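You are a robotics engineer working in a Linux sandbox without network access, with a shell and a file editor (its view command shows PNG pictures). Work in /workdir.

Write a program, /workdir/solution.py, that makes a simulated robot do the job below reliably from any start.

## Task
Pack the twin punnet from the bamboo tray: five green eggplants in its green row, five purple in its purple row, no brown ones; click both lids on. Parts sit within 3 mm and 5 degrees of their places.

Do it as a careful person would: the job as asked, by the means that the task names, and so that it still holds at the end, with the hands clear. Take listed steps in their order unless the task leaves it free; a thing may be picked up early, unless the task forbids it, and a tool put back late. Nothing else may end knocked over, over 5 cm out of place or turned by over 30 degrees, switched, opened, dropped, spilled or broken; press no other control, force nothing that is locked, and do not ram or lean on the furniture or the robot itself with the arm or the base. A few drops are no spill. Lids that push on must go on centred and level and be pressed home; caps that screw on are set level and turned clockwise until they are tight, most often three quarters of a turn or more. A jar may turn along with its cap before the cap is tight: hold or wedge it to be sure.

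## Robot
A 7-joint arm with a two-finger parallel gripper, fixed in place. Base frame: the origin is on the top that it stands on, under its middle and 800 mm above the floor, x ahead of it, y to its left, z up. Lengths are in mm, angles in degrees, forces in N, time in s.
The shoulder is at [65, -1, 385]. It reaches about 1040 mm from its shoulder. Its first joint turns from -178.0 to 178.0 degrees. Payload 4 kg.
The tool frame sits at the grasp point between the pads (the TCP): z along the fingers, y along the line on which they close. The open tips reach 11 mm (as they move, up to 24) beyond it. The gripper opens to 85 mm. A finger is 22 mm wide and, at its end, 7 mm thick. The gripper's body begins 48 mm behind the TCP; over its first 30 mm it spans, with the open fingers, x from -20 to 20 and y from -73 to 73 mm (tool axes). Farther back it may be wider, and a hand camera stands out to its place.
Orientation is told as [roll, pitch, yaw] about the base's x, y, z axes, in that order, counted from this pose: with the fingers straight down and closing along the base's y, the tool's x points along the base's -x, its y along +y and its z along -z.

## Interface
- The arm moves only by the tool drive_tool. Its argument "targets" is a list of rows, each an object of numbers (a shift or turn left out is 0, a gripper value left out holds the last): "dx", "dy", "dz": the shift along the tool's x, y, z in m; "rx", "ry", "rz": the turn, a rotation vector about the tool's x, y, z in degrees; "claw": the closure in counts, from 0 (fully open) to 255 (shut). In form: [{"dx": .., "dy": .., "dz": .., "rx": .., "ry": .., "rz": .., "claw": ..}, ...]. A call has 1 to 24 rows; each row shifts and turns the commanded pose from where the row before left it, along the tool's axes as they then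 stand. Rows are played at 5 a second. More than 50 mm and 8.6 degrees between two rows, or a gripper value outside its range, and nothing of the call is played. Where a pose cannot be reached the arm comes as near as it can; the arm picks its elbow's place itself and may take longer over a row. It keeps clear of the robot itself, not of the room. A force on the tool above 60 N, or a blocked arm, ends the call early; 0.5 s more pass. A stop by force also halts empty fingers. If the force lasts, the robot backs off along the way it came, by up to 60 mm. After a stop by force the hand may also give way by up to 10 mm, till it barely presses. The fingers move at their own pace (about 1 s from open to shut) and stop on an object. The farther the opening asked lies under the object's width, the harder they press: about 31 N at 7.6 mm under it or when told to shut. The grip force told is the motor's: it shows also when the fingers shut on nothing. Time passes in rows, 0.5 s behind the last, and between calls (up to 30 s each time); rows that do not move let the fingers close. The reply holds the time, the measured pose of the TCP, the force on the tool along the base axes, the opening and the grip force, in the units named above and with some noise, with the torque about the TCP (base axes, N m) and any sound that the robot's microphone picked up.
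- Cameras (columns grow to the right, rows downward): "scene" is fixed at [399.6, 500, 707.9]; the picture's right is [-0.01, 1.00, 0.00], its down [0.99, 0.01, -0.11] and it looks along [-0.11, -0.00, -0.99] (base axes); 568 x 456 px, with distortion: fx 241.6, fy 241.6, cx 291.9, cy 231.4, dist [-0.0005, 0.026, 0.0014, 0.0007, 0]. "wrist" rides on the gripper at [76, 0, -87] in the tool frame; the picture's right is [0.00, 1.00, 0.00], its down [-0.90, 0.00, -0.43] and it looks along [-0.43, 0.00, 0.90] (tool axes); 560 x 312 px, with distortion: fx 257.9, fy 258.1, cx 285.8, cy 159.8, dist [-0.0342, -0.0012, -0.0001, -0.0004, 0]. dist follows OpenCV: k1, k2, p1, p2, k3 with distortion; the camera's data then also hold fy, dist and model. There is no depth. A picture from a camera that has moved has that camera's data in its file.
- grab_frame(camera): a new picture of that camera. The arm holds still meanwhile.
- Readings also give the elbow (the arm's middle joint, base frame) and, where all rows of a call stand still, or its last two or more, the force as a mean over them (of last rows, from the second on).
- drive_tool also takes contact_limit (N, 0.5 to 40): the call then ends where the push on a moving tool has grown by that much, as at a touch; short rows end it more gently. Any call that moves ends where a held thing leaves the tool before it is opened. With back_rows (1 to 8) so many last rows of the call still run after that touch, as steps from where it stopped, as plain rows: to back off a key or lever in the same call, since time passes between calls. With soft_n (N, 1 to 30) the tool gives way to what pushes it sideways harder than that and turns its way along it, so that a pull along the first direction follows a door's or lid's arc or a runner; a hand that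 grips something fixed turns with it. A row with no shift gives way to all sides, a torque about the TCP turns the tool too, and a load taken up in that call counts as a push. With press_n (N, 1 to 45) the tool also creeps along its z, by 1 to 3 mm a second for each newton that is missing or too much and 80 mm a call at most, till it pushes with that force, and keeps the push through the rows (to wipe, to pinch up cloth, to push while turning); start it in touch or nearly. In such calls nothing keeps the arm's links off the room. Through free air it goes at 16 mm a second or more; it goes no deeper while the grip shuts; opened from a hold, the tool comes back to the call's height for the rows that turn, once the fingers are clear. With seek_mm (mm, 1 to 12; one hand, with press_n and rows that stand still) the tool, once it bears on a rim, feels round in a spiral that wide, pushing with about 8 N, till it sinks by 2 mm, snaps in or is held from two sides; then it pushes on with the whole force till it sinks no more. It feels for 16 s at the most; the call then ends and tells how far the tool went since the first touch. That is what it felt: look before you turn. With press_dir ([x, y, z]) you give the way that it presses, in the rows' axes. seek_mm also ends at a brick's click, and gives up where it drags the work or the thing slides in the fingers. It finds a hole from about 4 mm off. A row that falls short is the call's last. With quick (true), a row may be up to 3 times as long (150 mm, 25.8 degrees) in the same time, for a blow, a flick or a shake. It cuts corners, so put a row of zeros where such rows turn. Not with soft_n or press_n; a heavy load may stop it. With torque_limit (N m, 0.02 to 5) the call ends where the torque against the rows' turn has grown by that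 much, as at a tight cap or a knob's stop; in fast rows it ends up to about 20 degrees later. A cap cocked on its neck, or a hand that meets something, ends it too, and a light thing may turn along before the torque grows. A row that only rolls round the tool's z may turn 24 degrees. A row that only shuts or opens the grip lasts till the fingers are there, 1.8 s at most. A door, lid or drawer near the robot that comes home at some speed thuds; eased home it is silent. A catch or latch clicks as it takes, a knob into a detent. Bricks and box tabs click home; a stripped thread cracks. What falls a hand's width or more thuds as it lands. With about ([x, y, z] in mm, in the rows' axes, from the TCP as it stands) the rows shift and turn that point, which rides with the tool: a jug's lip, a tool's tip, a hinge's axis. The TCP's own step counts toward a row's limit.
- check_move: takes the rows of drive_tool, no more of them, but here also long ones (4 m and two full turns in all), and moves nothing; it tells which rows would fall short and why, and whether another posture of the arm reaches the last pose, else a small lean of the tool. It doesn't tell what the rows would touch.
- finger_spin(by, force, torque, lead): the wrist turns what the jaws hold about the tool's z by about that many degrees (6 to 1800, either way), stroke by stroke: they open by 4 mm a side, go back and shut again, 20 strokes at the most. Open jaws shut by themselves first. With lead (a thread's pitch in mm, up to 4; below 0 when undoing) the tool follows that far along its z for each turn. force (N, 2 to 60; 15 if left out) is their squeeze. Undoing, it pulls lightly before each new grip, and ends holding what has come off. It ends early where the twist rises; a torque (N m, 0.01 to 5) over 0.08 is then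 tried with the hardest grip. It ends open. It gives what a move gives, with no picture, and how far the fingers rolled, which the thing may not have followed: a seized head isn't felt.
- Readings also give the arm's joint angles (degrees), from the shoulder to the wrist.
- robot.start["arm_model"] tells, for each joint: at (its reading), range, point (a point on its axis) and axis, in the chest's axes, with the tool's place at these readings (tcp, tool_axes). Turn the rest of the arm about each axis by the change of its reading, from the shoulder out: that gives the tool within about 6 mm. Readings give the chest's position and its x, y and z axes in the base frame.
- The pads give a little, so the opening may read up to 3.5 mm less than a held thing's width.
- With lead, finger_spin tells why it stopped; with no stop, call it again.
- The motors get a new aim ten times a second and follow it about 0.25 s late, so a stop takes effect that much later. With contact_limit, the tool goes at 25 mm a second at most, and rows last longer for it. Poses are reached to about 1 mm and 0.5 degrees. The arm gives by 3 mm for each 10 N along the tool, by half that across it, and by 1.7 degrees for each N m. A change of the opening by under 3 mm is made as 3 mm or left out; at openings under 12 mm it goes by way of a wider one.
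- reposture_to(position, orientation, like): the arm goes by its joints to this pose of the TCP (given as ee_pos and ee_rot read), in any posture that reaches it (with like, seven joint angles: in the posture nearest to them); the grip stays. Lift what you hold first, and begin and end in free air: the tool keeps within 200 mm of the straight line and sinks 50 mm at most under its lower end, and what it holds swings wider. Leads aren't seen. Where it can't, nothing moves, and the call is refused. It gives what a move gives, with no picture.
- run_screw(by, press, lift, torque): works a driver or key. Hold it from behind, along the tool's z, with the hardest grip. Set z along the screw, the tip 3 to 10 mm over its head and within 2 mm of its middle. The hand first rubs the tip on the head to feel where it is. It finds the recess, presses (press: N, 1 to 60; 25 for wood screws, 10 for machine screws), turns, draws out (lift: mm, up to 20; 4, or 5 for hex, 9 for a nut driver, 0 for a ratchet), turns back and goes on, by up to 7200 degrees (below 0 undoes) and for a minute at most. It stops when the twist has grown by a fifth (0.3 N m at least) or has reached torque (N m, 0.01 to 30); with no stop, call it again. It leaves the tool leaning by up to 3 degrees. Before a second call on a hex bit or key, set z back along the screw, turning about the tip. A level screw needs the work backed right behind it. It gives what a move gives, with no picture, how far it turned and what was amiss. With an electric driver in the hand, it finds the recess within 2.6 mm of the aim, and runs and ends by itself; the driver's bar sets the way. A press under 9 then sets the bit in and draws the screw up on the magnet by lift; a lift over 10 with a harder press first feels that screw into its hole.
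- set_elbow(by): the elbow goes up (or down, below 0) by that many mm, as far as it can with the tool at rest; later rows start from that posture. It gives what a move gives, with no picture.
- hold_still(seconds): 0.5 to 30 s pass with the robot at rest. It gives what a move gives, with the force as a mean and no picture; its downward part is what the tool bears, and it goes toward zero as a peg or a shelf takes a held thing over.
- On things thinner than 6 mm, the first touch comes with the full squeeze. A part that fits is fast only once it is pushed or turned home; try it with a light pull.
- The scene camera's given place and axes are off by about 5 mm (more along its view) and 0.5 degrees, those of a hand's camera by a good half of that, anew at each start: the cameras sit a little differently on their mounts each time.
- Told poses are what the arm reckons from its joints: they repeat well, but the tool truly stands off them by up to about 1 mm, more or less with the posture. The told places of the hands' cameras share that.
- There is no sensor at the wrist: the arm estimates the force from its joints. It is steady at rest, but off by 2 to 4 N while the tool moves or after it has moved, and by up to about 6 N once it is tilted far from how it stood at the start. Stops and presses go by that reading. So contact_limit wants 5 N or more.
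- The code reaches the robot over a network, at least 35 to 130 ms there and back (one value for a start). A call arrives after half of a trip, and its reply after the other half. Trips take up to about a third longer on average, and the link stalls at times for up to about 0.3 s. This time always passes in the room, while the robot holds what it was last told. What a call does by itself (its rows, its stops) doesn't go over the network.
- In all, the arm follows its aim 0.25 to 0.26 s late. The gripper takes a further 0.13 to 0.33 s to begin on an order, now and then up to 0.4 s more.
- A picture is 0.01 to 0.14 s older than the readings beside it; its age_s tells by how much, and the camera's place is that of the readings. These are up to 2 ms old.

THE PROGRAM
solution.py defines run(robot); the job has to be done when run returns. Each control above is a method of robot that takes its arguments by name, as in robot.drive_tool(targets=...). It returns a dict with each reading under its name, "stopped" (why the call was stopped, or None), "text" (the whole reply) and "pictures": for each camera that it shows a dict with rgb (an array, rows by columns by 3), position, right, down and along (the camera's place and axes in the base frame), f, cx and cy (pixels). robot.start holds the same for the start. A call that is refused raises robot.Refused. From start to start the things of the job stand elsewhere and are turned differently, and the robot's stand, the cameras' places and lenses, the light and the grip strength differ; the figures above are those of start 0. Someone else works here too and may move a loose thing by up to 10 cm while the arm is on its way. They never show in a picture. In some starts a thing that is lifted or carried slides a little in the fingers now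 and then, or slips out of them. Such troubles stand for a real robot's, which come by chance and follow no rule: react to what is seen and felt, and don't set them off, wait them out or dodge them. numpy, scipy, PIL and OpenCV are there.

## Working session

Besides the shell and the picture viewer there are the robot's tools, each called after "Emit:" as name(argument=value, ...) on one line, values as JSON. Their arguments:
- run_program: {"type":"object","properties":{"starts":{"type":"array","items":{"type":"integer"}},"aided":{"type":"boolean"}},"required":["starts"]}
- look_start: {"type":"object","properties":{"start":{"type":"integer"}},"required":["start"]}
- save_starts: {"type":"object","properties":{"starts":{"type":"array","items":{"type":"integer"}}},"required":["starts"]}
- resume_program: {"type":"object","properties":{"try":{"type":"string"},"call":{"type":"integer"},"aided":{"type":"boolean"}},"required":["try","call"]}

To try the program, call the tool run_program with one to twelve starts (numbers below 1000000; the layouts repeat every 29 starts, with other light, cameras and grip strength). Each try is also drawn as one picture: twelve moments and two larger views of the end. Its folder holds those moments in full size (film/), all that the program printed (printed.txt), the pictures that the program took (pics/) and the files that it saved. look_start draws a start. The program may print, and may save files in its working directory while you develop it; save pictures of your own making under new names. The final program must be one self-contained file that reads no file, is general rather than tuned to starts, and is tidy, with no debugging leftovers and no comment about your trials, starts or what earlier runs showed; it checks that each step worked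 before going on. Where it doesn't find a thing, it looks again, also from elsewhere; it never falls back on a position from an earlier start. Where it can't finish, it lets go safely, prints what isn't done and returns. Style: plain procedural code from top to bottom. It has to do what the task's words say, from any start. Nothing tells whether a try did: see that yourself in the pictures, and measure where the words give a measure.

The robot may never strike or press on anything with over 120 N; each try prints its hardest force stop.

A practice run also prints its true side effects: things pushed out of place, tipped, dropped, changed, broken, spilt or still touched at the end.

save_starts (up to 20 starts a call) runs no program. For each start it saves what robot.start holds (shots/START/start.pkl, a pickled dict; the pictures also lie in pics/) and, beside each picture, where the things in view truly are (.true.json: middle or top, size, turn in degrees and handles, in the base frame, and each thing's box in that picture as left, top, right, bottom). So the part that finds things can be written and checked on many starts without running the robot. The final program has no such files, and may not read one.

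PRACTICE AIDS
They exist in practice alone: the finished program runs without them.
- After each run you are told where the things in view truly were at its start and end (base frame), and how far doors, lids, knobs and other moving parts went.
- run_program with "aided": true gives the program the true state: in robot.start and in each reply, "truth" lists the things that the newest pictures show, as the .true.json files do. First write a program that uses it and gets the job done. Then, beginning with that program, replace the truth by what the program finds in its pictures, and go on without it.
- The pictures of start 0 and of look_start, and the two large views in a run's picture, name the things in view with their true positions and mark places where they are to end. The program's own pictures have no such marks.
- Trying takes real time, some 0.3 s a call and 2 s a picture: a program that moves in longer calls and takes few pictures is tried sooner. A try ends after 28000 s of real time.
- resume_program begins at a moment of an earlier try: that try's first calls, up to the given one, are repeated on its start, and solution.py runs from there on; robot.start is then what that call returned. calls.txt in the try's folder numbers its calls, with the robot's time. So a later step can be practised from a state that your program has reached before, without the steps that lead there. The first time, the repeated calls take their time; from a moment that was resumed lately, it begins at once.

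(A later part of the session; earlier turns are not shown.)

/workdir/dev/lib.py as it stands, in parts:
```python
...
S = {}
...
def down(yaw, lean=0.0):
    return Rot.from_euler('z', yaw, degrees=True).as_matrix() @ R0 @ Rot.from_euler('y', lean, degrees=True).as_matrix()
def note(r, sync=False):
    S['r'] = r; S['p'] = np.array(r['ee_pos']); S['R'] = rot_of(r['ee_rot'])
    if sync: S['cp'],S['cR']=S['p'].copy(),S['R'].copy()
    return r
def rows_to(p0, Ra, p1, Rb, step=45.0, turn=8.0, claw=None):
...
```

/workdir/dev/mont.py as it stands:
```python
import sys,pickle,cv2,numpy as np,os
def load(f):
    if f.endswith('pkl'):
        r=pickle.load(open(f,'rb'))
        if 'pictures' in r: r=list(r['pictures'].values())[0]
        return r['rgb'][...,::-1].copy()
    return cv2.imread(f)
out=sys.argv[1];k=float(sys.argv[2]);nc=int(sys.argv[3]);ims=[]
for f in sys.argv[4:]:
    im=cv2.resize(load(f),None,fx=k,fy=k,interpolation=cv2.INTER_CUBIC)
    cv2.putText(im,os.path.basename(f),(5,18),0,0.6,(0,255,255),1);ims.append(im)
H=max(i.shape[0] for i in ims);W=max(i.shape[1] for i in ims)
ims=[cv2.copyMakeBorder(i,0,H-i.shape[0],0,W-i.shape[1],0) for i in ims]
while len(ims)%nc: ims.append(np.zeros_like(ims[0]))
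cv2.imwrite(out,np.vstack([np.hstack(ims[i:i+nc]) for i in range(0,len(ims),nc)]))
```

Emit:
resume_program(try="runs/006_start11", call=148, aided=true)

```text
start 11: the program ran to its end; ended at 272 s after 77 calls; force stops 0; side effects: none; picture: runs/007_start11/film.png
truly, at the start (base frame, mm): trimmed eggplant middle [531.0, 568.0, 24.0], turned 6.0 degrees; trimmed eggplant middle [488.0, 533.0, 24.0], turned 146.0 degrees; trimmed eggplant middle [446.0, 495.0, 24.0], turned -29.0 degrees; trimmed eggplant middle [527.0, 489.0, 24.0], turned 41.0 degrees; trimmed eggplant middle [483.0, 451.0, 24.0], turned 32.0 degrees; trimmed eggplant middle [612.0, 477.0, 24.0], turned -109.0 degrees; trimmed eggplant middle [566.0, 442.0, 24.0], turned -55.0 degrees; trimmed eggplant middle [519.0, 402.0, 24.0], turned 118.0 degrees; trimmed eggplant middle [600.0, 398.0, 24.0], turned -169.0 degrees; trimmed eggplant middle [557.0, 361.0, 24.0], turned -143.0 degrees; punnet lid middle [294.0, 244.0, 21.0], turned -137.0 degrees; punnet lid middle [245.0, 116.0, 21.0], turned -142.0 degrees; twin punnet middle [379.0, 332.0, 18.0], turned -135.0 degrees; bamboo tray middle [546.0, 463.0, 8.0], turned -140.0 degrees; spoiled eggplant middle [573.0, 524.0, 24.0], turned 139.0 degrees; spoiled eggplant middle [646.0, 433.0, 24.0], turned 168.0 degrees
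truly, at the end (base frame, mm): trimmed eggplant middle [462.0, 295.0, 31.0], turned 6.0 degrees; trimmed eggplant middle [419.0, 252.0, 31.0], turned 145.0 degrees; trimmed eggplant middle [436.0, 325.0, 31.0], turned -30.0 degrees; trimmed eggplant middle [389.0, 285.0, 31.0], turned 41.0 degrees; trimmed eggplant middle [401.0, 353.0, 31.0], turned 32.0 degrees; trimmed eggplant middle [362.0, 309.0, 31.0], turned -109.0 degrees; trimmed eggplant middle [377.0, 384.0, 31.0], turned -56.0 degrees; trimmed eggplant middle [329.0, 341.0, 31.0], turned 116.0 degrees; trimmed eggplant middle [340.0, 417.0, 31.0], turned -166.0 degrees; trimmed eggplant middle [298.0, 369.0, 31.0], turned -140.0 degrees; punnet lid middle [402.0, 354.0, 39.0], turned -135.0 degrees; punnet lid middle [245.0, 116.0, 21.0], turned -142.0 degrees; twin punnet middle [380.0, 333.0, 18.0], turned -135.0 degrees; bamboo tray middle [546.0, 463.0, 8.0], turned -140.0 degrees; spoiled eggplant middle [573.0, 524.0, 24.0], turned 139.0 degrees; spoiled eggplant middle [646.0, 433.0, 24.0], turned 168.0 degrees
7.1 310.4  66. ] err [ 1.02  0.32 18.5 ] [-0.4 -0.3  0. ] t 254.0 F [1.4, -0.2, 1.3] w 44.5 0.1 []
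go [357.1 310.4  64. ] err [ 0.72  0.32 18.5 ] [-0.4 -0.3  0. ] t 254.8 F [1.3, 0.2, 1.7] w 44.5 0.2 []
go [357.1 310.4  62. ] err [ 1.02  0.42 18.4 ] [-0.4 -0.3  0. ] t 255.7 F [0.0, -1.3, 0.3] w 44.5 0.1 []
go [357.1 310.4  60. ] err [ 1.02  0.72 19.3 ] [-0.3 -0.3  0. ] t 256.5 F [0.2, -1.9, 0.3] w 44.5 0.0 []
clock: 256.5
ee_pos: [358.1, 311.1, 79.3]
ee_rot: [-0.3, 0.3, -45.0]
ft_force: [0.2, -1.9, 0.3]
ft_torque: [0.29, 0.15, 0.02]
width: 44.5
grip_force: 0.0
joint angles: [5.3, 79.4, -76.7, 108.1, 83.4, 74.1, 23.9]
elbow: [472.0, 28.0, 468.0]
joints allow a turn about the tool's z of: [320.0, -150.0]
chest position: [0.1, -0.0, 384.9]
chest axes: [[1.0, 0.0, 0.0], [0.0, 1.0, 0.0], [0.0, 0.0, 1.0]]
[([402.0, 354.0, 39.0], 0, -135.0, [18.0, 59.0]), ([245.0, 116.0, 21.0], 0, -142.0, [0.0, 41.0]), ([380.0, 333.0, 18.0], 0, -135.0, [9.0, 26.0])]
go [357.1 310.4  79.8] err [ 0.72  0.62 19.1 ] [-0.3 -0.3  0. ] t 257.5 F [0.2, -0.5, 0.5] w 44.5 0.1 []
grip 57 56.3 0.0 [0.3, 0.9, 0.1] [357.9, 310.8, 98.6] None
go [357.1 310.4 110. ] err [ 0.82  0.72 12.9 ] [-0.1  0.2 -0. ] t 260.4 F [-0.3, -0.2, -0.1] w 56.3 0.0 []
[([402.0, 354.0, 39.0], 0, -135.0, [18.0, 59.0]), ([245.0, 116.0, 21.0], 0, -142.0, [0.0, 41.0]), ([380.0, 333.0, 18.0], 0, -135.0, [9.0, 26.0])]
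grip 20 20.3 0.0 [-0.7, -0.7, 0.2] [357.4, 310.5, 123.3] None
go [357.1 310.4  90. ] err [-0.18 -0.28  8.7 ] [-0.3  0.2 -0. ] t 263.0 F [0.6, -1.4, 1.5] w 20.3 0.1 []
go [357.1 310.4  70. ] err [0.42 0.02 6.3 ] [-0.2  0.2 -0. ] t 266.0 F [0.7, 0.1, 0.4] w 20.3 0.1 []
clock: 266.0
ee_pos: [357.5, 310.4, 76.3]
ee_rot: [-0.2, -0.2, -45.0]
ft_force: [0.7, 0.1, 0.4]
ft_torque: [0.02, 0.17, -0.11]
width: 20.3
grip_force: 0.1
joint angles: [5.7, 79.4, -76.1, 108.3, 83.9, 73.9, 23.2]
elbow: [470.9, 31.1, 468.0]
joints allow a turn about the tool's z of: [320.0, -150.0]
chest position: [0.1, -0.0, 384.9]
chest axes: [[1.0, 0.0, 0.0], [0.0, 1.0, 0.0], [0.0, 0.0, 1.0]]
go [357.1 310.4 110. ] err [ 0.72 -0.18  6.8 ] [-0.1  0.2 -0. ] t 266.9 F [0.2, -1.0, -0.3] w 20.3 0.1 []
[([402.0, 354.0, 39.0], 0, -135.0, [18.0, 59.0]), ([245.0, 116.0, 21.0], 0, -142.0, [0.0, 41.0]), ([380.0, 333.0, 18.0], 0, -135.0, [9.0, 26.0])]
go [379.  332.3 200. ] err [ 0.  -0.3  4.4] [-0.1  0.1  0.1] t 268.8 F [-0.1, -0.2, -0.7] w 85.1 0.0 []
go [396.7 350.  120. ] err [0.42 0.22 3.1 ] [ 0.  -0.   0.1] t 272.0 F [-0.8, -0.6, 0.2] w 85.1 0.0 []
```

```bash
cd /workdir; head -c 8000 runs/007_start11/printed.txt; cd runs/007_start11; python3 ../../dev/mont.py ../../dev/a.png 1.1 3 0*.pkl
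```

```text
go [379.  332.3 150. ] err [ 0.8 -0.7 -0.6] [0.  0.1 0.1] t 194.8 F [1.9, -2.0, -0.2] w 84.8 0.1 []
go [379.  332.3 155. ] err [-0.3  0.5  0.5] [0.  0.1 0.1] t 195.7 F [1.0, -0.3, 0.4] w 84.8 0.1 []
go [379.  332.3 160. ] err [ 0.7 -0.4  0.1] [0.1 0.1 0.1] t 196.5 F [1.2, 1.7, 1.2] w 84.8 0.1 []
go [379.  332.3 165. ] err [0.  0.1 0.5] [0.1 0.1 0.1] t 197.4 F [0.0, -0.3, -0.2] w 84.8 0.0 []
go [294. 244. 160.] err [ 0.  -0.3  0. ] [ 0.2 -0.2 -0.1] t 198.8 F [1.4, 0.6, 2.4] w 84.8 0.1 []
go [294. 244. 110.] err [ 0.1  0.1 -0.2] [ 0.  -0.1 -0. ] t 199.9 F [0.1, 0.5, 1.7] w 84.8 0.2 []
go [294. 244.  80.] err [-0.3  0.1  0.3] [ 0.  -0.2 -0.1] t 201.4 F [-0.5, -0.7, 0.6] w 68.0 0.0 []
go [294. 244.  49.] err [-0.5  0.  -0.3] [ 0.  -0.1 -0.1] t 202.8 F [0.9, -0.9, 1.1] w 68.0 0.1 []
grip 45 47.2 4.9 [1.2, -0.2, 3.6] [293.6, 244.4, 49.7] None
[([294.0, 245.0, 21.0], 0, -137.0, [0.0, 41.0]), ([245.0, 116.0, 21.0], 0, -142.0, [0.0, 41.0]), ([380.0, 332.0, 18.0], 0, -135.0, [9.0, 26.0])]
go [294. 244. 110.] err [-0.1 -0.1 -0.3] [ 0.1 -0.1 -0.1] t 206.0 F [-0.7, -1.4, 0.6] w 47.2 4.9 []
go [400.9 354.2 110. ] err [0.08 0.08 0.  ] [-0.2  0.1 -0. ] t 208.0 F [-0.8, -0.7, -0.5] w 47.2 4.6 []
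[([401.0, 355.0, 81.0], 0, -135.0, [60.0, 102.0]), ([245.0, 116.0, 21.0], 0, -142.0, [0.0, 41.0]), ([380.0, 332.0, 18.0], 0, -135.0, [9.0, 26.0])]
[400.92 354.22   0.  ]
go [400.9 354.2  85. ] err [-0.32  0.78 -0.4 ] [-0.1  0.   0. ] t 209.4 F [0.7, 0.9, 1.9] w 52.4 15.6 []
[([401.0, 355.0, 57.0], 0, -135.0, [36.0, 78.0]), ([245.0, 116.0, 21.0], 0, -142.0, [0.0, 41.0]), ([380.0, 332.0, 18.0], 0, -135.0, [9.0, 26.0])]
go [400.9 354.2  78. ] err [-0.02  0.48 -0.2 ] [-0.2  0.   0. ] t 210.4 F [1.1, 0.2, 1.0] w 52.7 17.7 []
go [400.9 354.2  76. ] err [-0.12  0.48 -0.3 ] [-0.1  0.   0.1] t 211.3 F [1.4, -0.4, 1.3] w 52.7 17.8 []
go [400.9 354.2  74. ] err [-0.22  0.48 -0.5 ] [-0.1  0.   0.1] t 212.1 F [0.2, 0.7, -0.2] w 52.7 18.0 []
go [400.9 354.2  72. ] err [-0.22  0.58  0.5 ] [-0.1  0.   0.1] t 212.9 F [0.9, 0.0, -0.6] w 52.7 17.9 []
go [400.9 354.2  70. ] err [0.08 0.68 1.5 ] [-0.1  0.   0.1] t 213.8 F [0.0, -1.8, 3.7] w 52.7 17.5 []
go [400.9 354.2  68. ] err [0.18 0.58 3.4 ] [0.  0.  0.1] t 214.6 F [0.0, -1.5, 6.4] w 52.7 18.1 []
go [400.9 354.2  66. ] err [0.38 0.68 5.3 ] [-0.  -0.1  0. ] t 215.4 F [-0.9, -1.9, 10.0] w 52.7 17.5 []
go [400.9 354.2  64. ] err [0.38 0.18 6.3 ] [-0.1  0.   0. ] t 216.3 F [-3.3, -3.4, 14.2] w 52.7 17.7 ['heard: snap']
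go [400.9 354.2  62. ] err [0.48 0.28 8.3 ] [-0.2 -0.1  0. ] t 217.1 F [-4.8, -4.9, 18.3] w 52.7 18.3 []
go [400.9 354.2  60. ] err [0.28 0.38 8.1 ] [-0.2 -0.1  0. ] t 219.0 F [-3.7, -4.1, 17.5] w 52.7 22.7 []
clock: 219.0
ee_pos: [401.2, 354.6, 68.1]
ee_rot: [-0.2, 0.1, -45.0]
ft_force: [-3.7, -4.1, 17.5]
ft_torque: [-0.17, 0.15, -0.05]
width: 52.7
grip_force: 22.7
joint angles: [65.4, 55.2, 31.7, 97.9, -42.5, 39.9, 124.3]
elbow: [210.0, 313.0, 622.1]
joints allow a turn about the tool's z of: [320.0, -140.0]
chest position: [-0.0, -0.1, 384.9]
chest axes: [[1.0, 0.0, 0.0002], [0.0, 1.0, 0.0002], [-0.0002, -0.0002, 1.0]]
[([402.0, 355.0, 39.0], 0, -135.0, [18.0, 59.0]), ([245.0, 116.0, 21.0], 0, -142.0, [0.0, 41.0]), ([380.0, 333.0, 17.0], 0, -135.0, [9.0, 26.0])]
go [400.9 354.2  68.6] err [ 0.18  0.28 -0.2 ] [-0.1 -0.1  0. ] t 220.0 F [-0.2, -0.7, 1.4] w 52.7 21.6 []
grip 57 56.3 0.2 [0.2, -0.3, 0.8] [401.1, 354.5, 68.3] None
go [400.9 354.2 110. ] err [ 0.38 -0.12  0.1 ] [-0.1 -0.1  0. ] t 223.5 F [0.3, -0.5, -0.4] w 56.3 0.1 []
[([402.0, 354.0, 39.0], 0, -135.0, [18.0, 59.0]), ([245.0, 116.0, 21.0], 0, -142.0, [0.0, 41.0]), ([380.0, 333.0, 18.0], 0, -135.0, [9.0, 26.0])]
grip 20 20.3 0.1 [0.2, -0.6, -0.4] [401.4, 354.1, 109.9] None
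go [400.9 354.2  90. ] err [-0.12 -0.42  0.6 ] [-0.2 -0.1  0. ] t 225.9 F [-0.5, -2.5, 1.4] w 20.3 0.2 []
go [400.9 354.2  70. ] err [ 0.98  0.58 11.6 ] [-0.1 -0.2 -0.1] t 228.7 F [-1.9, -5.8, 24.5] w 22.0 3.3 []
clock: 228.7
ee_pos: [401.9, 354.8, 81.6]
ee_rot: [-0.1, 0.2, -45.1]
ft_force: [-1.9, -5.8, 24.5]
ft_torque: [-0.18, 0.45, 0.02]
width: 22.0
grip_force: 3.3
joint angles: [66.1, 53.8, 32.9, 97.9, -41.8, 41.4, 123.7]
elbow: [204.1, 310.0, 630.0]
joints allow a turn about the tool's z of: [320.0, -140.0]
chest position: [-0.0, -0.1, 384.9]
chest axes: [[1.0, 0.0, 0.0003], [0.0, 1.0, 0.0003], [-0.0003, -0.0003, 1.0]]
STOP stopped in row 1: the held thing left the tool; the commanded pose is now the measured one
go [400.9 354.2 110. ] err [-0.32  0.08 -0.3 ] [-0.1 -0.1  0. ] t 229.7 F [1.2, -0.8, -0.9] w 20.3 0.1 []
[([402.0, 354.0, 39.0], 0, -135.0, [18.0, 59.0]), ([245.0, 116.0, 21.0], 0, -142.0, [0.0, 41.0]), ([380.0, 333.0, 18.0], 0, -135.0, [9.0, 26.0])]
go [245. 116. 160.] err [ 0.2 -0.1  1.1] [0.  0.  0.3] t 236.0 F [0.2, 0.8, 1.6] w 85.1 0.0 []
go [245. 116. 110.] err [ 1.4  0.4 42.5] [-0.5 -0.1 -0.1] t 238.3 F [1.2, -1.0, 0.6] w 85.1 0.1 []
go [245. 116.  80.] err [ 1.9  1.3 62.4] [-0.5 -0.1  0. ] t 239.8 F [0.8, -0.9, -0.1] w 68.4 0.2 []
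go [245. 116.  49.] err [ 3.4  2.5 81.6] [-1.1 -0.4 -0.1] t 241.0 F [-0.8, -0.1, -0.5] w 68.4 0.1 []
grip 45 44.5 0.1 [-0.8, -0.1, -0.5] [248.5, 118.5, 130.6] None
[([402.0, 354.0, 39.0], 0, -135.0, [18.0, 59.0]), ([245.0, 116.0, 21.0], 0, -142.0, [0.0, 41.0]), ([380.0, 333.0, 18.0], 0, -135.0, [9.0, 26.0])]
go [245. 116. 110.] err [ 3.4  2.  56.9] [-0.7 -0.2  0. ] t 243.8 F [1.7, -1.4, 0.5] w 44.5 0.0 []
go [357.1 310.4 110. ] err [ 2.02  1.12 37.4 ] [-1.  -0.2  0.1] t 246.1 F [0.2, -0.7, 1.2] w 44.5 0.1 []
[([402.0, 354.0, 39.0], 0, -135.0, [18.0, 59.0]), ([245.0, 116.0, 21.0], 0, -142.0, [0.0, 41.0]), ([380.0, 333.0, 18.0], 0, -135.0, [9.0, 26.0])]
[357.08 310.38   0.  ]
go [357.1 310.4  85. ] err [ 1.62  0.42 26.4 ] [-0.4 -0.2  0. ] t 247.6 F [-0.4, -0.5, 0.8] w 44.5 0.1 []
[([402.0, 354.0, 39.0], 0, -135.0, [18.0, 59.0]), ([245.0, 116.0, 21.0], 0, -142.0, [0.0, 41.0]), ([380.0, 333.0, 18.0], 0, -135.0, [9.0, 26.0])]
go [357.1 310.4  78. ] err [ 1.02  0.42 18.7 ] [-0.4 -0.3  0. ] t 249.0 F [-1.1, -1.0, 0.9] w 44.5 0.1 []
go [357.1 310.4  76. ] err [ 0.82  0.12 18.4 ] [-0.3 -0.3  0. ] t 249.8 F [0.8, 0.2, 1.2] w 44.5 0.0 []
go [357.1 310.4  74. ] err [ 1.12  0.42 19.  ] [-0.3 -0.3  0. ] t 250.7 F [0.9, -0.8, 0.1] w 44.5 0.1 []
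go [357.1 310.4  72. ] err [ 1.12  0.32 18.7 ] [-0.3 -0.3  0. ] t 251.5 F [0.1, 0.1, -1.2] w 44.5 0.0 []
go [357.1 310.4  70. ] err [ 1.12  0.52 18.9 ] [-0.3 -0.3  0. ] t 252.3 F [-0.5, 0.2, -0.5] w 44.5 0.0 []
go [357.1 310.4  68. ] err [ 1.02  0.42 18.8 ] [-0.3 -0.3  0. ] t 253.2 F [0.6, 1.1, 1.5] w 44.5 0.1 []
go [357.1 310.4  66. ] err [ 1.02  0.32 18.5 ] [-0.4 -0.3  0. ] t 254.0 F [1.4, -0.2, 1.3] w 44.5 0.1 []
go [357.1 310.4  64. ] err [ 0.72  0.32 18.5 ] [-0.4 -0.3  0. ] t 254.8 F [1.3, 0.2, 1.7] w 44.5 0.2 []
go [357.1 310.4  62. ] err [ 1.02  0.42 18.4 ] [-0.4 -0.3  0. ] t 255.7 F [0.0, -1.3, 0.3] w 44.5 0.1 []
go [357.1 310.4  60. ] err [ 1.02  0.72 19.3 ] [-0.3 -0.3  0. ] t 256.5 F [0.2, -1.9, 0.3] w 44.5 0.0 []
clock: 256.5
ee_pos: [358.1, 311.1, 79.3]
ee_rot: [-0.3, 0.3, -45.0]
ft_force: [0.2, -1.9, 0.3]
ft_torque: [0.29, 0.15, 0.02]
width: 44.5
grip_force: 0.0
joint angles: [5.3, 79.4, -76.7, 108.1, 83.4, 74.1, 23.9]
elbow: [472.0, 28.0, 468.0]
joints allow a turn about the tool's z of: [320.0, -150.0]
chest position: [0.1, -0.0, 384.9]
chest axes: [[1.0, 0.0, 0.0], [0.0, 1.0, 0.0], [0.0, 0.0, 1.0]]
[([402.0, 354.0, 39.0], 0, -135.0, [18.0, 59.0]), ([245.0, 116.0, 21.0], 0, -142.0, [0.0, 41.0]), ([380.0, 333.0, 18.0], 0, -135.0, [9.0, 26.0])]
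go [357.1 310.4  79.8] err [ 0.72  0.62 19.1 ] [-0.3 -0.3  0. ] t 257.5 F [0.2, -0.5, 0.5] w 44.5 0.1 []
grip 57 56.3 0.0 [0.3, 0.9, 0.1] [357.9, 310.8, 98.6] None
go [357.1 310.4 110. ] err [ 0.82  0.72 12.9 ] [-0.1  0.2 -0. ] t 260.4 F [-0.3, -0.2, -0.1] w 56.3 0.0 []
[([402.0, 354.0, 39.0], 0, -135.0, [18.0, 59.0]), ([245.0, 116.0, 21.0], 0, -142.0, [0.0, 41.0]), ([380.0, 333.0, 18.0], 0, -135.0, [9.0, 26.0])]
grip 20 20.3 0.0 [-0.7, -0.7, 0.2] [357.4, 310.5, 123.3] 
```

View /workdir/dev/a.png

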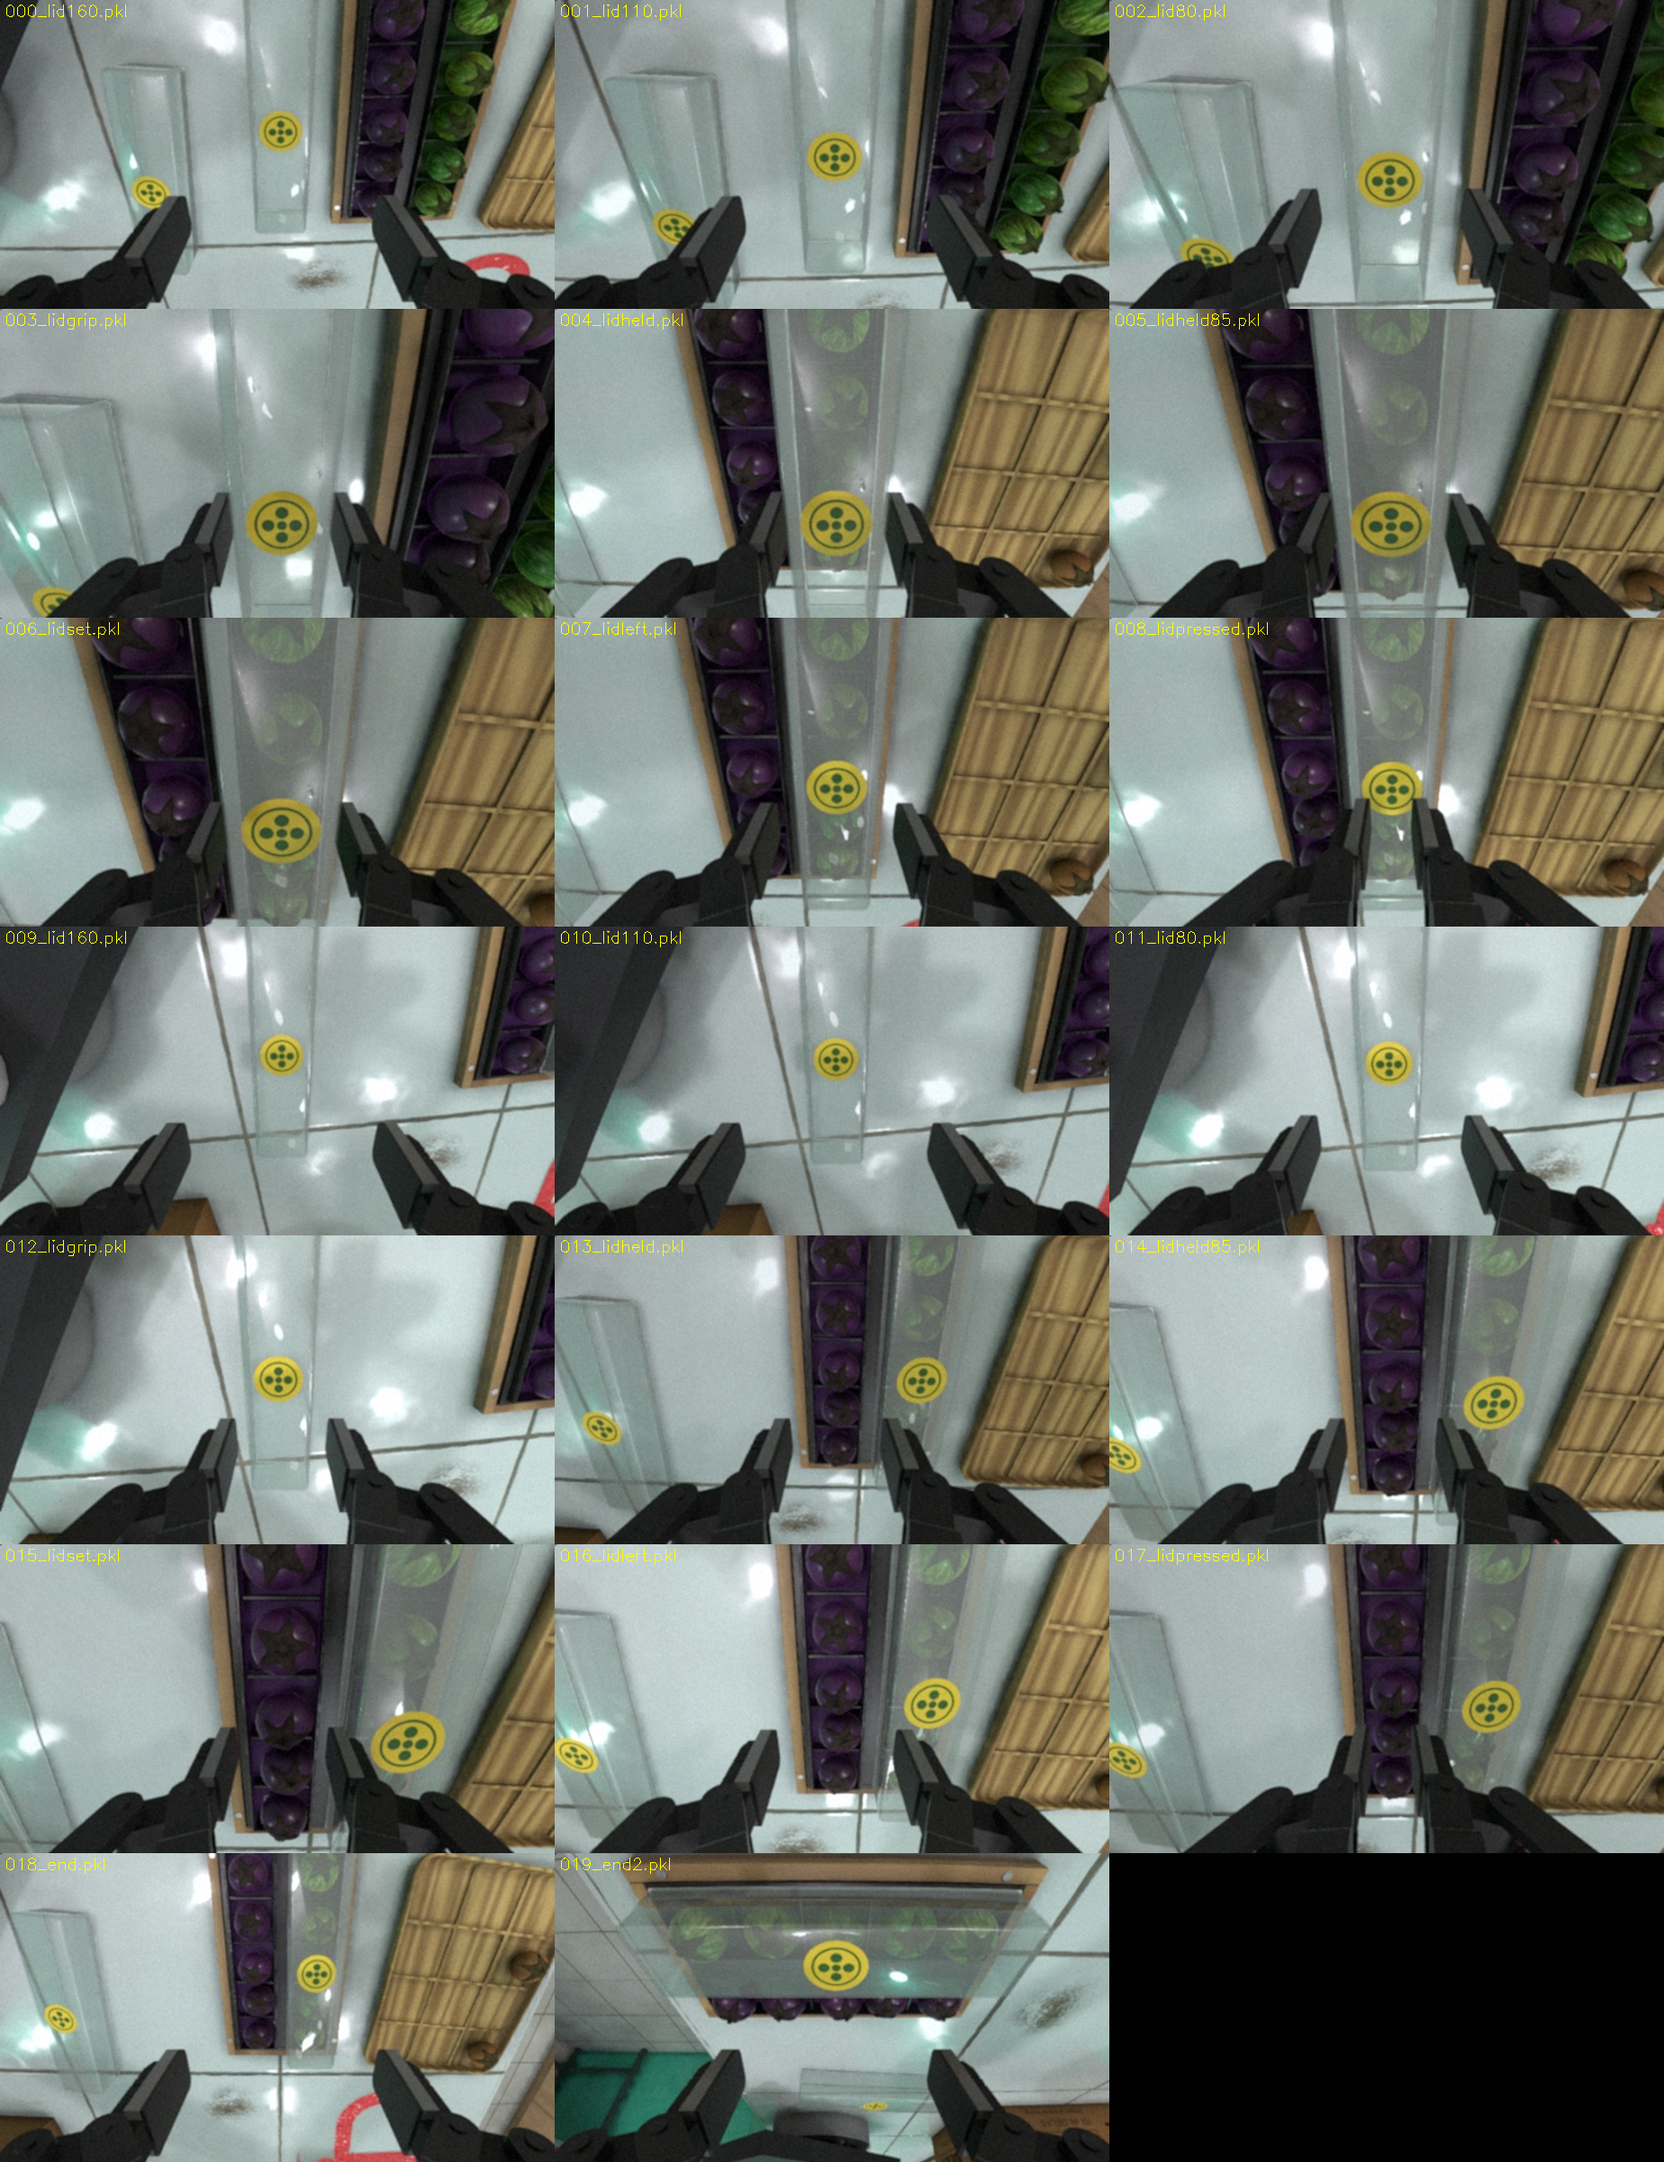

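```bash
cd /workdir; python3 dev/mont.py dev/a.png 1.1 3 shots/{0,1,7,17,26,21,14,5,25}/pics/000_scene.png
cat > dev/ex5.py <<'E'
def run(robot):
    note(robot.start,True)
    Z=np.array([0,0,1.]);az=45
    c=np.array([379.,332.3,0])
    for side in (-90,90):
      r=note(robot.reposture_to(position=[c[0],c[1],200.], orientation=[0,0,az+side], like=[az,35,0,95,0,50,-side]),True)
      print(r['joint angles'])
      for (x,y,yaw) in ((245,116,38),(211,56,50),(206,86,68),(130,216,36),(270,126,41)):
        for lean in (0,-20,20,-35,35):
            R=down(yaw+side,lean);p=np.array([x,y,49.])
            rows=rows_to(S['cp'],S['cR'],p+80*Z,R,400,100)+rows_to(p+80*Z,R,p,R,40)
            r=robot.check_move(targets=rows)
            print(side,(x,y,yaw),lean,r['text'].replace('\n',' | ')[:420])
    print(r)
E
cat dev/lib.py dev/ex5.py > solution.py
```

```text
(no output)
```

View /workdir/dev/a.png

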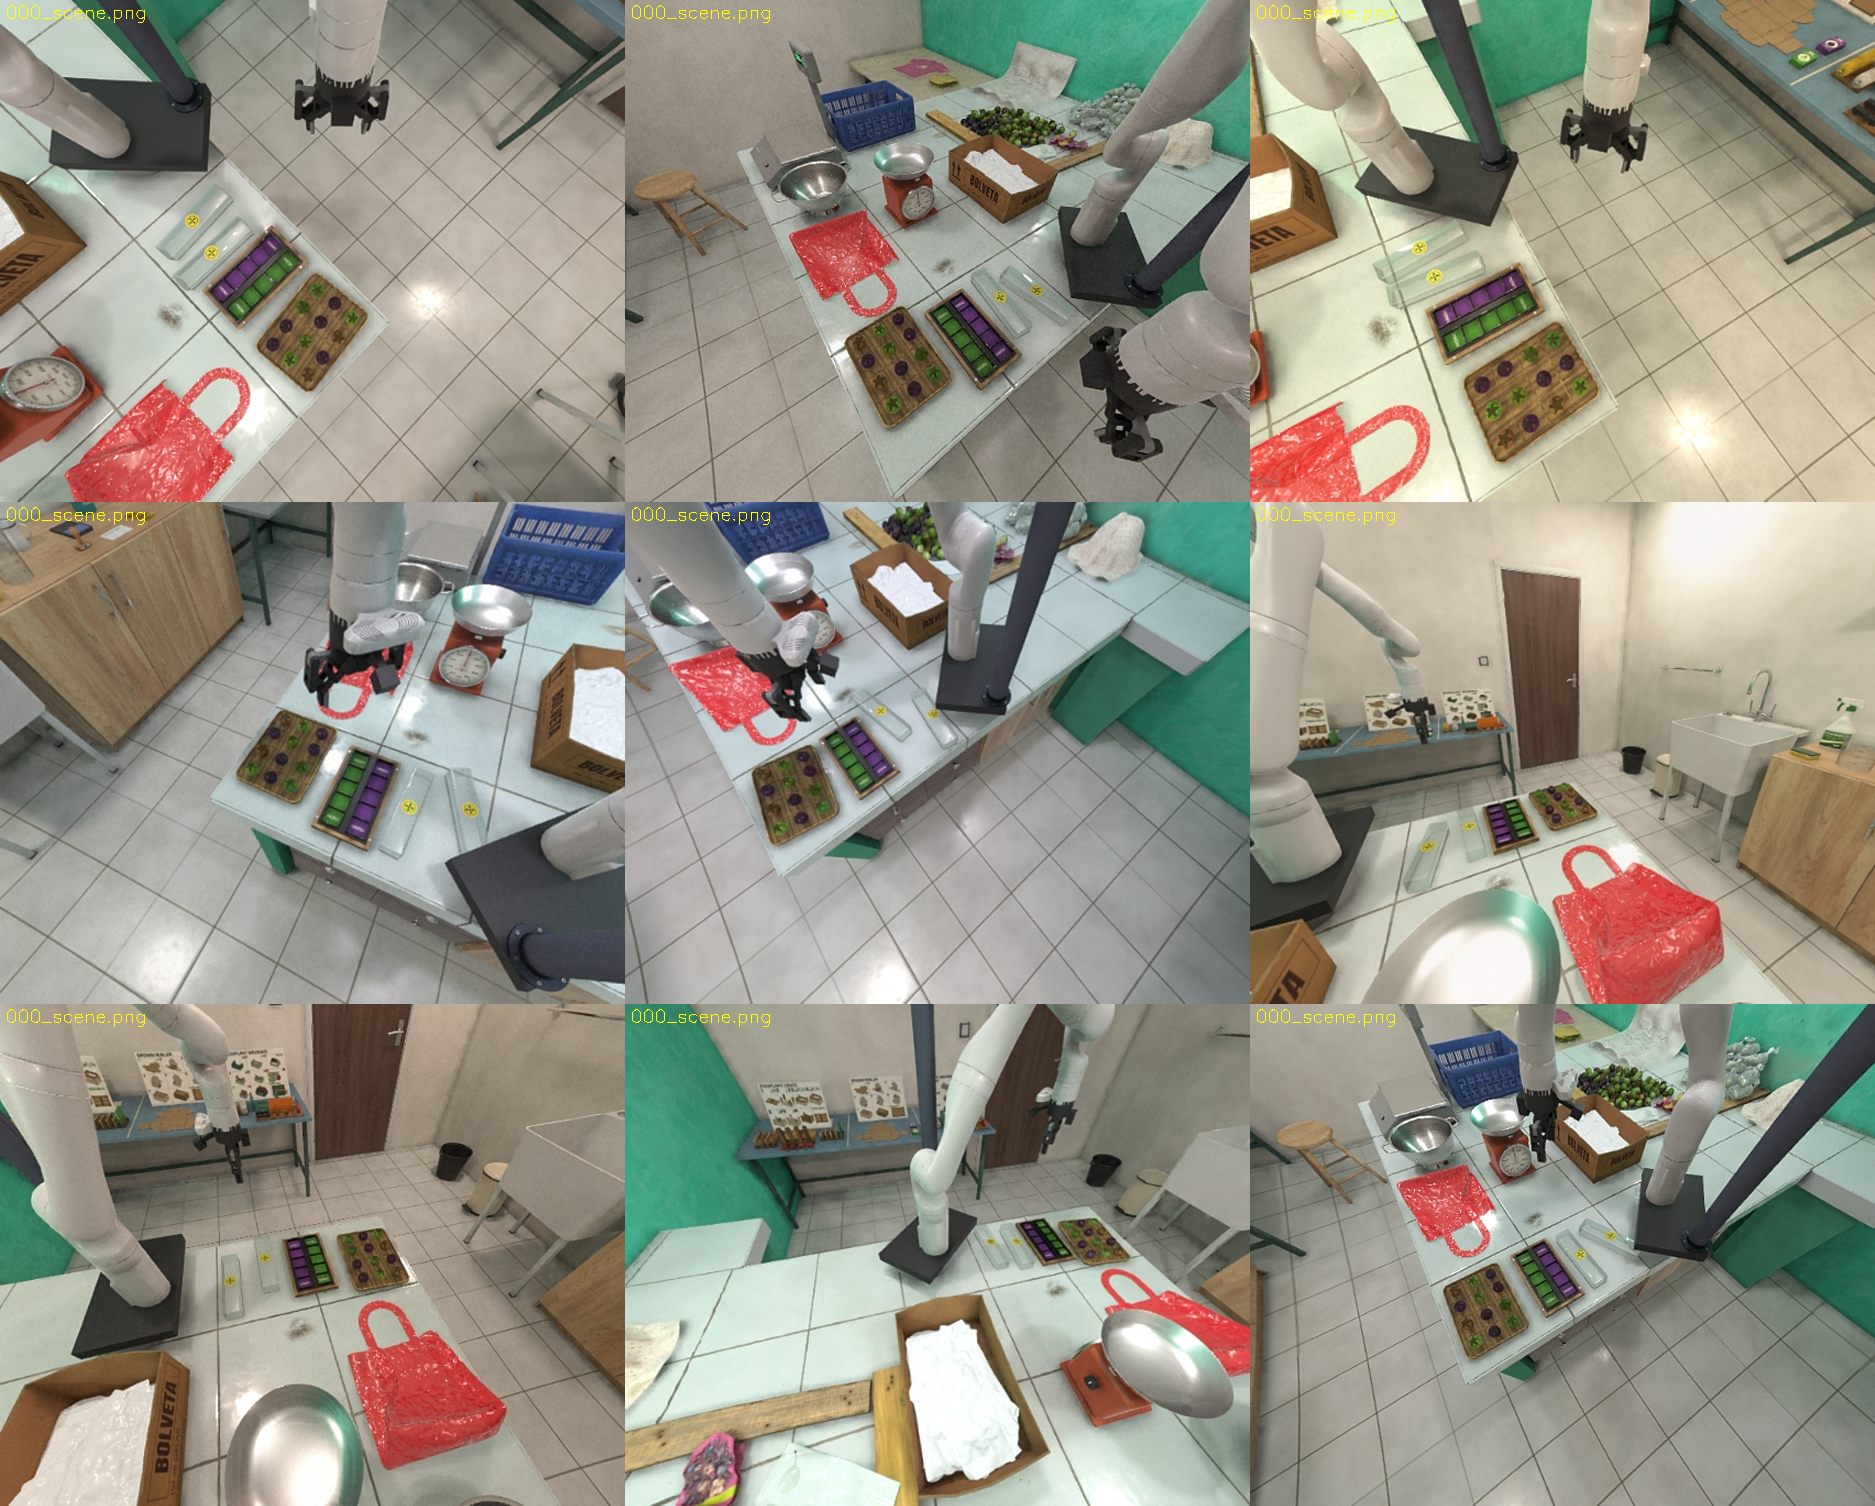

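Emit:
run_program(starts=[11])

```text
start 11: the program ran to its end; ended at 20 s after 52 calls; force stops 0; side effects: none; picture: runs/008_start11/film.png
truly, at the start (base frame, mm): trimmed eggplant middle [531.0, 568.0, 24.0], turned 6.0 degrees; trimmed eggplant middle [488.0, 533.0, 24.0], turned 146.0 degrees; trimmed eggplant middle [446.0, 495.0, 24.0], turned -29.0 degrees; trimmed eggplant middle [527.0, 489.0, 24.0], turned 41.0 degrees; trimmed eggplant middle [483.0, 451.0, 24.0], turned 32.0 degrees; trimmed eggplant middle [612.0, 477.0, 24.0], turned -109.0 degrees; trimmed eggplant middle [566.0, 442.0, 24.0], turned -55.0 degrees; trimmed eggplant middle [519.0, 402.0, 24.0], turned 118.0 degrees; trimmed eggplant middle [600.0, 398.0, 24.0], turned -169.0 degrees; trimmed eggplant middle [557.0, 361.0, 24.0], turned -143.0 degrees; punnet lid middle [294.0, 244.0, 21.0], turned -137.0 degrees; punnet lid middle [245.0, 116.0, 21.0], turned -142.0 degrees; twin punnet middle [379.0, 332.0, 18.0], turned -135.0 degrees; bamboo tray middle [546.0, 463.0, 8.0], turned -140.0 degrees; spoiled eggplant middle [573.0, 524.0, 24.0], turned 139.0 degrees; spoiled eggplant middle [646.0, 433.0, 24.0], turned 168.0 degrees
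truly, at the end (base frame, mm): trimmed eggplant middle [531.0, 568.0, 24.0], turned 6.0 degrees; trimmed eggplant middle [488.0, 533.0, 24.0], turned 146.0 degrees; trimmed eggplant middle [446.0, 495.0, 24.0], turned -29.0 degrees; trimmed eggplant middle [527.0, 489.0, 24.0], turned 41.0 degrees; trimmed eggplant middle [483.0, 451.0, 24.0], turned 32.0 degrees; trimmed eggplant middle [612.0, 477.0, 24.0], turned -109.0 degrees; trimmed eggplant middle [566.0, 442.0, 24.0], turned -55.0 degrees; trimmed eggplant middle [519.0, 402.0, 24.0], turned 118.0 degrees; trimmed eggplant middle [600.0, 398.0, 24.0], turned -169.0 degrees; trimmed eggplant middle [557.0, 361.0, 24.0], turned -143.0 degrees; punnet lid middle [294.0, 244.0, 21.0], turned -137.0 degrees; punnet lid middle [245.0, 116.0, 21.0], turned -142.0 degrees; twin punnet middle [379.0, 332.0, 18.0], turned -135.0 degrees; bamboo tray middle [546.0, 463.0, 8.0], turned -140.0 degrees; spoiled eggplant middle [573.0, 524.0, 24.0], turned 139.0 degrees; spoiled eggplant middle [646.0, 433.0, 24.0], turned 168.0 degrees
 it does with the tool turned by [-29.0, -3.0, -7.0] degrees about the base axes)
90 (211, 56, 50) -35 every row is in reach
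90 (211, 56, 50) 35 would fall short: row 1, 2, 3 (row 1: joint 4 at its end (1 is at the shoulder); short by 95.0 mm and 10.0 degrees; no clear posture reaches the last pose from here; it does with the tool turned by [-9.0, 8.0, -9.0] degrees about the base axes)
90 (206, 86, 68) 0 would fall short: row 1, 2, 3 (row 1: joint 4 at its end (1 is at the shoulder); short by 65.0 mm and 5.0 degrees; no clear posture reaches the last pose from here; it does with the tool turned by [-14.0, 6.0, 0.0] degrees about the base axes)
90 (206, 86, 68) -20 every row is in reach
90 (206, 86, 68) 20 would fall short: row 1, 2, 3 (row 1: joint 4 at its end (1 is at the shoulder); short by 96.0 mm and 10.0 degrees; no clear posture reaches the last pose from here; it does with the tool turned by [-26.0, 11.0, -10.0] degrees about the base axes)
90 (206, 86, 68) -35 every row is in reach
90 (206, 86, 68) 35 would fall short: row 1, 2, 3 (row 1: joint 4 at its end (1 is at the shoulder); short by 104.0 mm and 14.0 degrees; no clear posture reaches the last pose from here; it does with the tool turned by [-23.0, 9.0, -17.0] degrees about the base axes)
90 (130, 216, 36) 0 would fall short: row 1, 2, 3 (row 1: joint 4 at its end (1 is at the shoulder); short by 11.0 mm and 0.0 degrees; no clear posture reaches the last pose from here)
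90 (130, 216, 36) -20 would fall short: row 1, 2, 3 (row 1: joint 4 at its end (1 is at the shoulder); short by 47.0 mm and 4.0 degrees; no clear posture reaches the last pose from here)
90 (130, 216, 36) 20 would fall short: row 2, 3 (row 2: the arm would meet the robot's body; short by 29.0 mm and 0.0 degrees; no clear posture reaches the last pose from here)
90 (130, 216, 36) -35 would fall short: row 1, 2, 3 (row 1: joint 4 at its end (1 is at the shoulder); short by 51.0 mm and 6.0 degrees; no clear posture reaches the last pose from here)
90 (130, 216, 36) 35 would fall short: row 2, 3 (row 2: the arm would meet the robot's body; short by 30.0 mm and 0.0 degrees; no clear posture reaches the last pose from here)
90 (270, 126, 41) 0 every row is in reach
90 (270, 126, 41) -20 every row is in reach
90 (270, 126, 41) 20 every row is in reach
90 (270, 126, 41) -35 every row is in reach
90 (270, 126, 41) 35 every row is in reach
{'stopped': None, 'text': 'every row is in reach', 'every row is in reach': '', 'pictures': {}}
```

```bash
cd /workdir; sed 's/ (1 is at the shoulder)//; s/would fall short://; s/degrees about the base axes//; s/no clear posture reaches the last pose from here/NOPOST/' runs/008_start11/printed.txt
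```

```text
[43.7, 34.7, -3.3, 100.2, 2.6, 45.4, 86.6]
-90 (245, 116, 38) 0  row 1, 2, 3 (row 1: joint 4 at its end; short by 21.0 mm and 1.0 degrees; NOPOST; it does with the tool turned by [-9.0, 12.0, 0.0] )
-90 (245, 116, 38) -20 every row is in reach
-90 (245, 116, 38) 20 every row is in reach
-90 (245, 116, 38) -35 every row is in reach
-90 (245, 116, 38) 35 every row is in reach
-90 (211, 56, 50) 0  row 1, 2, 3 (row 1: joint 4 at its end; short by 82.0 mm and 2.0 degrees; NOPOST; it does with the tool turned by [-12.0, 10.0, 0.0] )
-90 (211, 56, 50) -20  row 1, 2, 3 (row 1: joint 4 at its end; short by 99.0 mm and 6.0 degrees; NOPOST; it does with the tool turned by [-22.0, 18.0, -10.0] )
-90 (211, 56, 50) 20 every row is in reach
-90 (211, 56, 50) -35  row 1, 2, 3 (row 1: joint 4 at its end; short by 93.0 mm and 10.0 degrees; NOPOST; it does with the tool turned by [-19.0, 16.0, -17.0] )
-90 (211, 56, 50) 35 every row is in reach
-90 (206, 86, 68) 0  row 1, 2, 3 (row 1: joint 4 at its end; short by 69.0 mm and 5.0 degrees; NOPOST; it does with the tool turned by [-14.0, 6.0, 0.0] )
-90 (206, 86, 68) -20  row 1, 2, 3 (row 1: joint 4 at its end; short by 98.0 mm and 10.0 degrees; NOPOST; it does with the tool turned by [-11.0, 27.0, -7.0] )
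-90 (206, 86, 68) 20 every row is in reach
-90 (206, 86, 68) -35  row 1, 2, 3 (row 1: joint 4 at its end; short by 91.0 mm and 12.0 degrees; NOPOST; it does with the tool turned by [-8.0, 26.0, -12.0] )
-90 (206, 86, 68) 35 every row is in reach
-90 (130, 216, 36) 0  row 2, 3 (row 2: joint 4 at its end; short by 31.0 mm and 0.0 degrees; NOPOST)
-90 (130, 216, 36) -20  row 2, 3 (row 2: the arm would meet the robot's body; short by 30.0 mm and 0.0 degrees; NOPOST)
-90 (130, 216, 36) 20  row 1, 2, 3 (row 1: joint 4 at its end; short by 48.0 mm and 4.0 degrees; NOPOST)
-90 (130, 216, 36) -35  row 2, 3 (row 2: the arm would meet the robot's body; short by 31.0 mm and 0.0 degrees; NOPOST)
-90 (130, 216, 36) 35  row 1, 2, 3 (row 1: joint 4 at its end; short by 51.0 mm and 6.0 degrees; NOPOST)
-90 (270, 126, 41) 0 every row is in reach
-90 (270, 126, 41) -20 every row is in reach
-90 (270, 126, 41) 20 every row is in reach
-90 (270, 126, 41) -35 every row is in reach
-90 (270, 126, 41) 35 every row is in reach
[43.8, 34.5, -3.2, 100.6, 2.3, 44.8, -92.8]
90 (245, 116, 38) 0  row 1, 2, 3 (row 1: joint 4 at its end; short by 20.0 mm and 1.0 degrees; NOPOST; it does with the tool turned by [-15.0, 2.0, 0.0] )
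90 (245, 116, 38) -20 every row is in reach
90 (245, 116, 38) 20  row 1, 2, 3 (row 1: joint 4 at its end; short by 11.0 mm and 1.0 degrees; another posture of the arm reaches the last pose)
90 (245, 116, 38) -35 every row is in reach
90 (245, 116, 38) 35 every row is in reach
90 (211, 56, 50) 0  row 1, 2, 3 (row 1: joint 4 at its end; short by 83.0 mm and 2.0 degrees; NOPOST; it does with the tool turned by [-11.0, 10.0, 0.0] )
90 (211, 56, 50) -20 every row is in reach
90 (211, 56, 50) 20  row 1, 2, 3 (row 1: joint 4 at its end; short by 98.0 mm and 6.0 degrees; NOPOST; it does with the tool turned by [-29.0, -3.0, -7.0] )
90 (211, 56, 50) -35 every row is in reach
90 (211, 56, 50) 35  row 1, 2, 3 (row 1: joint 4 at its end; short by 95.0 mm and 10.0 degrees; NOPOST; it does with the tool turned by [-9.0, 8.0, -9.0] )
90 (206, 86, 68) 0  row 1, 2, 3 (row 1: joint 4 at its end; short by 65.0 mm and 5.0 degrees; NOPOST; it does with the tool turned by [-14.0, 6.0, 0.0] )
90 (206, 86, 68) -20 every row is in reach
90 (206, 86, 68) 20  row 1, 2, 3 (row 1: joint 4 at its end; short by 96.0 mm and 10.0 degrees; NOPOST; it does with the tool turned by [-26.0, 11.0, -10.0] )
90 (206, 86, 68) -35 every row is in reach
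90 (206, 86, 68) 35  row 1, 2, 3 (row 1: joint 4 at its end; short by 104.0 mm and 14.0 degrees; NOPOST; it does with the tool turned by [-23.0, 9.0, -17.0] )
90 (130, 216, 36) 0  row 1, 2, 3 (row 1: joint 4 at its end; short by 11.0 mm and 0.0 degrees; NOPOST)
90 (130, 216, 36) -20  row 1, 2, 3 (row 1: joint 4 at its end; short by 47.0 mm and 4.0 degrees; NOPOST)
90 (130, 216, 36) 20  row 2, 3 (row 2: the arm would meet the robot's body; short by 29.0 mm and 0.0 degrees; NOPOST)
90 (130, 216, 36) -35  row 1, 2, 3 (row 1: joint 4 at its end; short by 51.0 mm and 6.0 degrees; NOPOST)
90 (130, 216, 36) 35  row 2, 3 (row 2: the arm would meet the robot's body; short by 30.0 mm and 0.0 degrees; NOPOST)
90 (270, 126, 41) 0 every row is in reach
90 (270, 126, 41) -20 every row is in reach
90 (270, 126, 41) 20 every row is in reach
90 (270, 126, 41) -35 every row is in reach
90 (270, 126, 41) 35 every row is in reach
{'stopped': None, 'text': 'every row is in reach', 'every row is in reach': '', 'pictures': {}}
```

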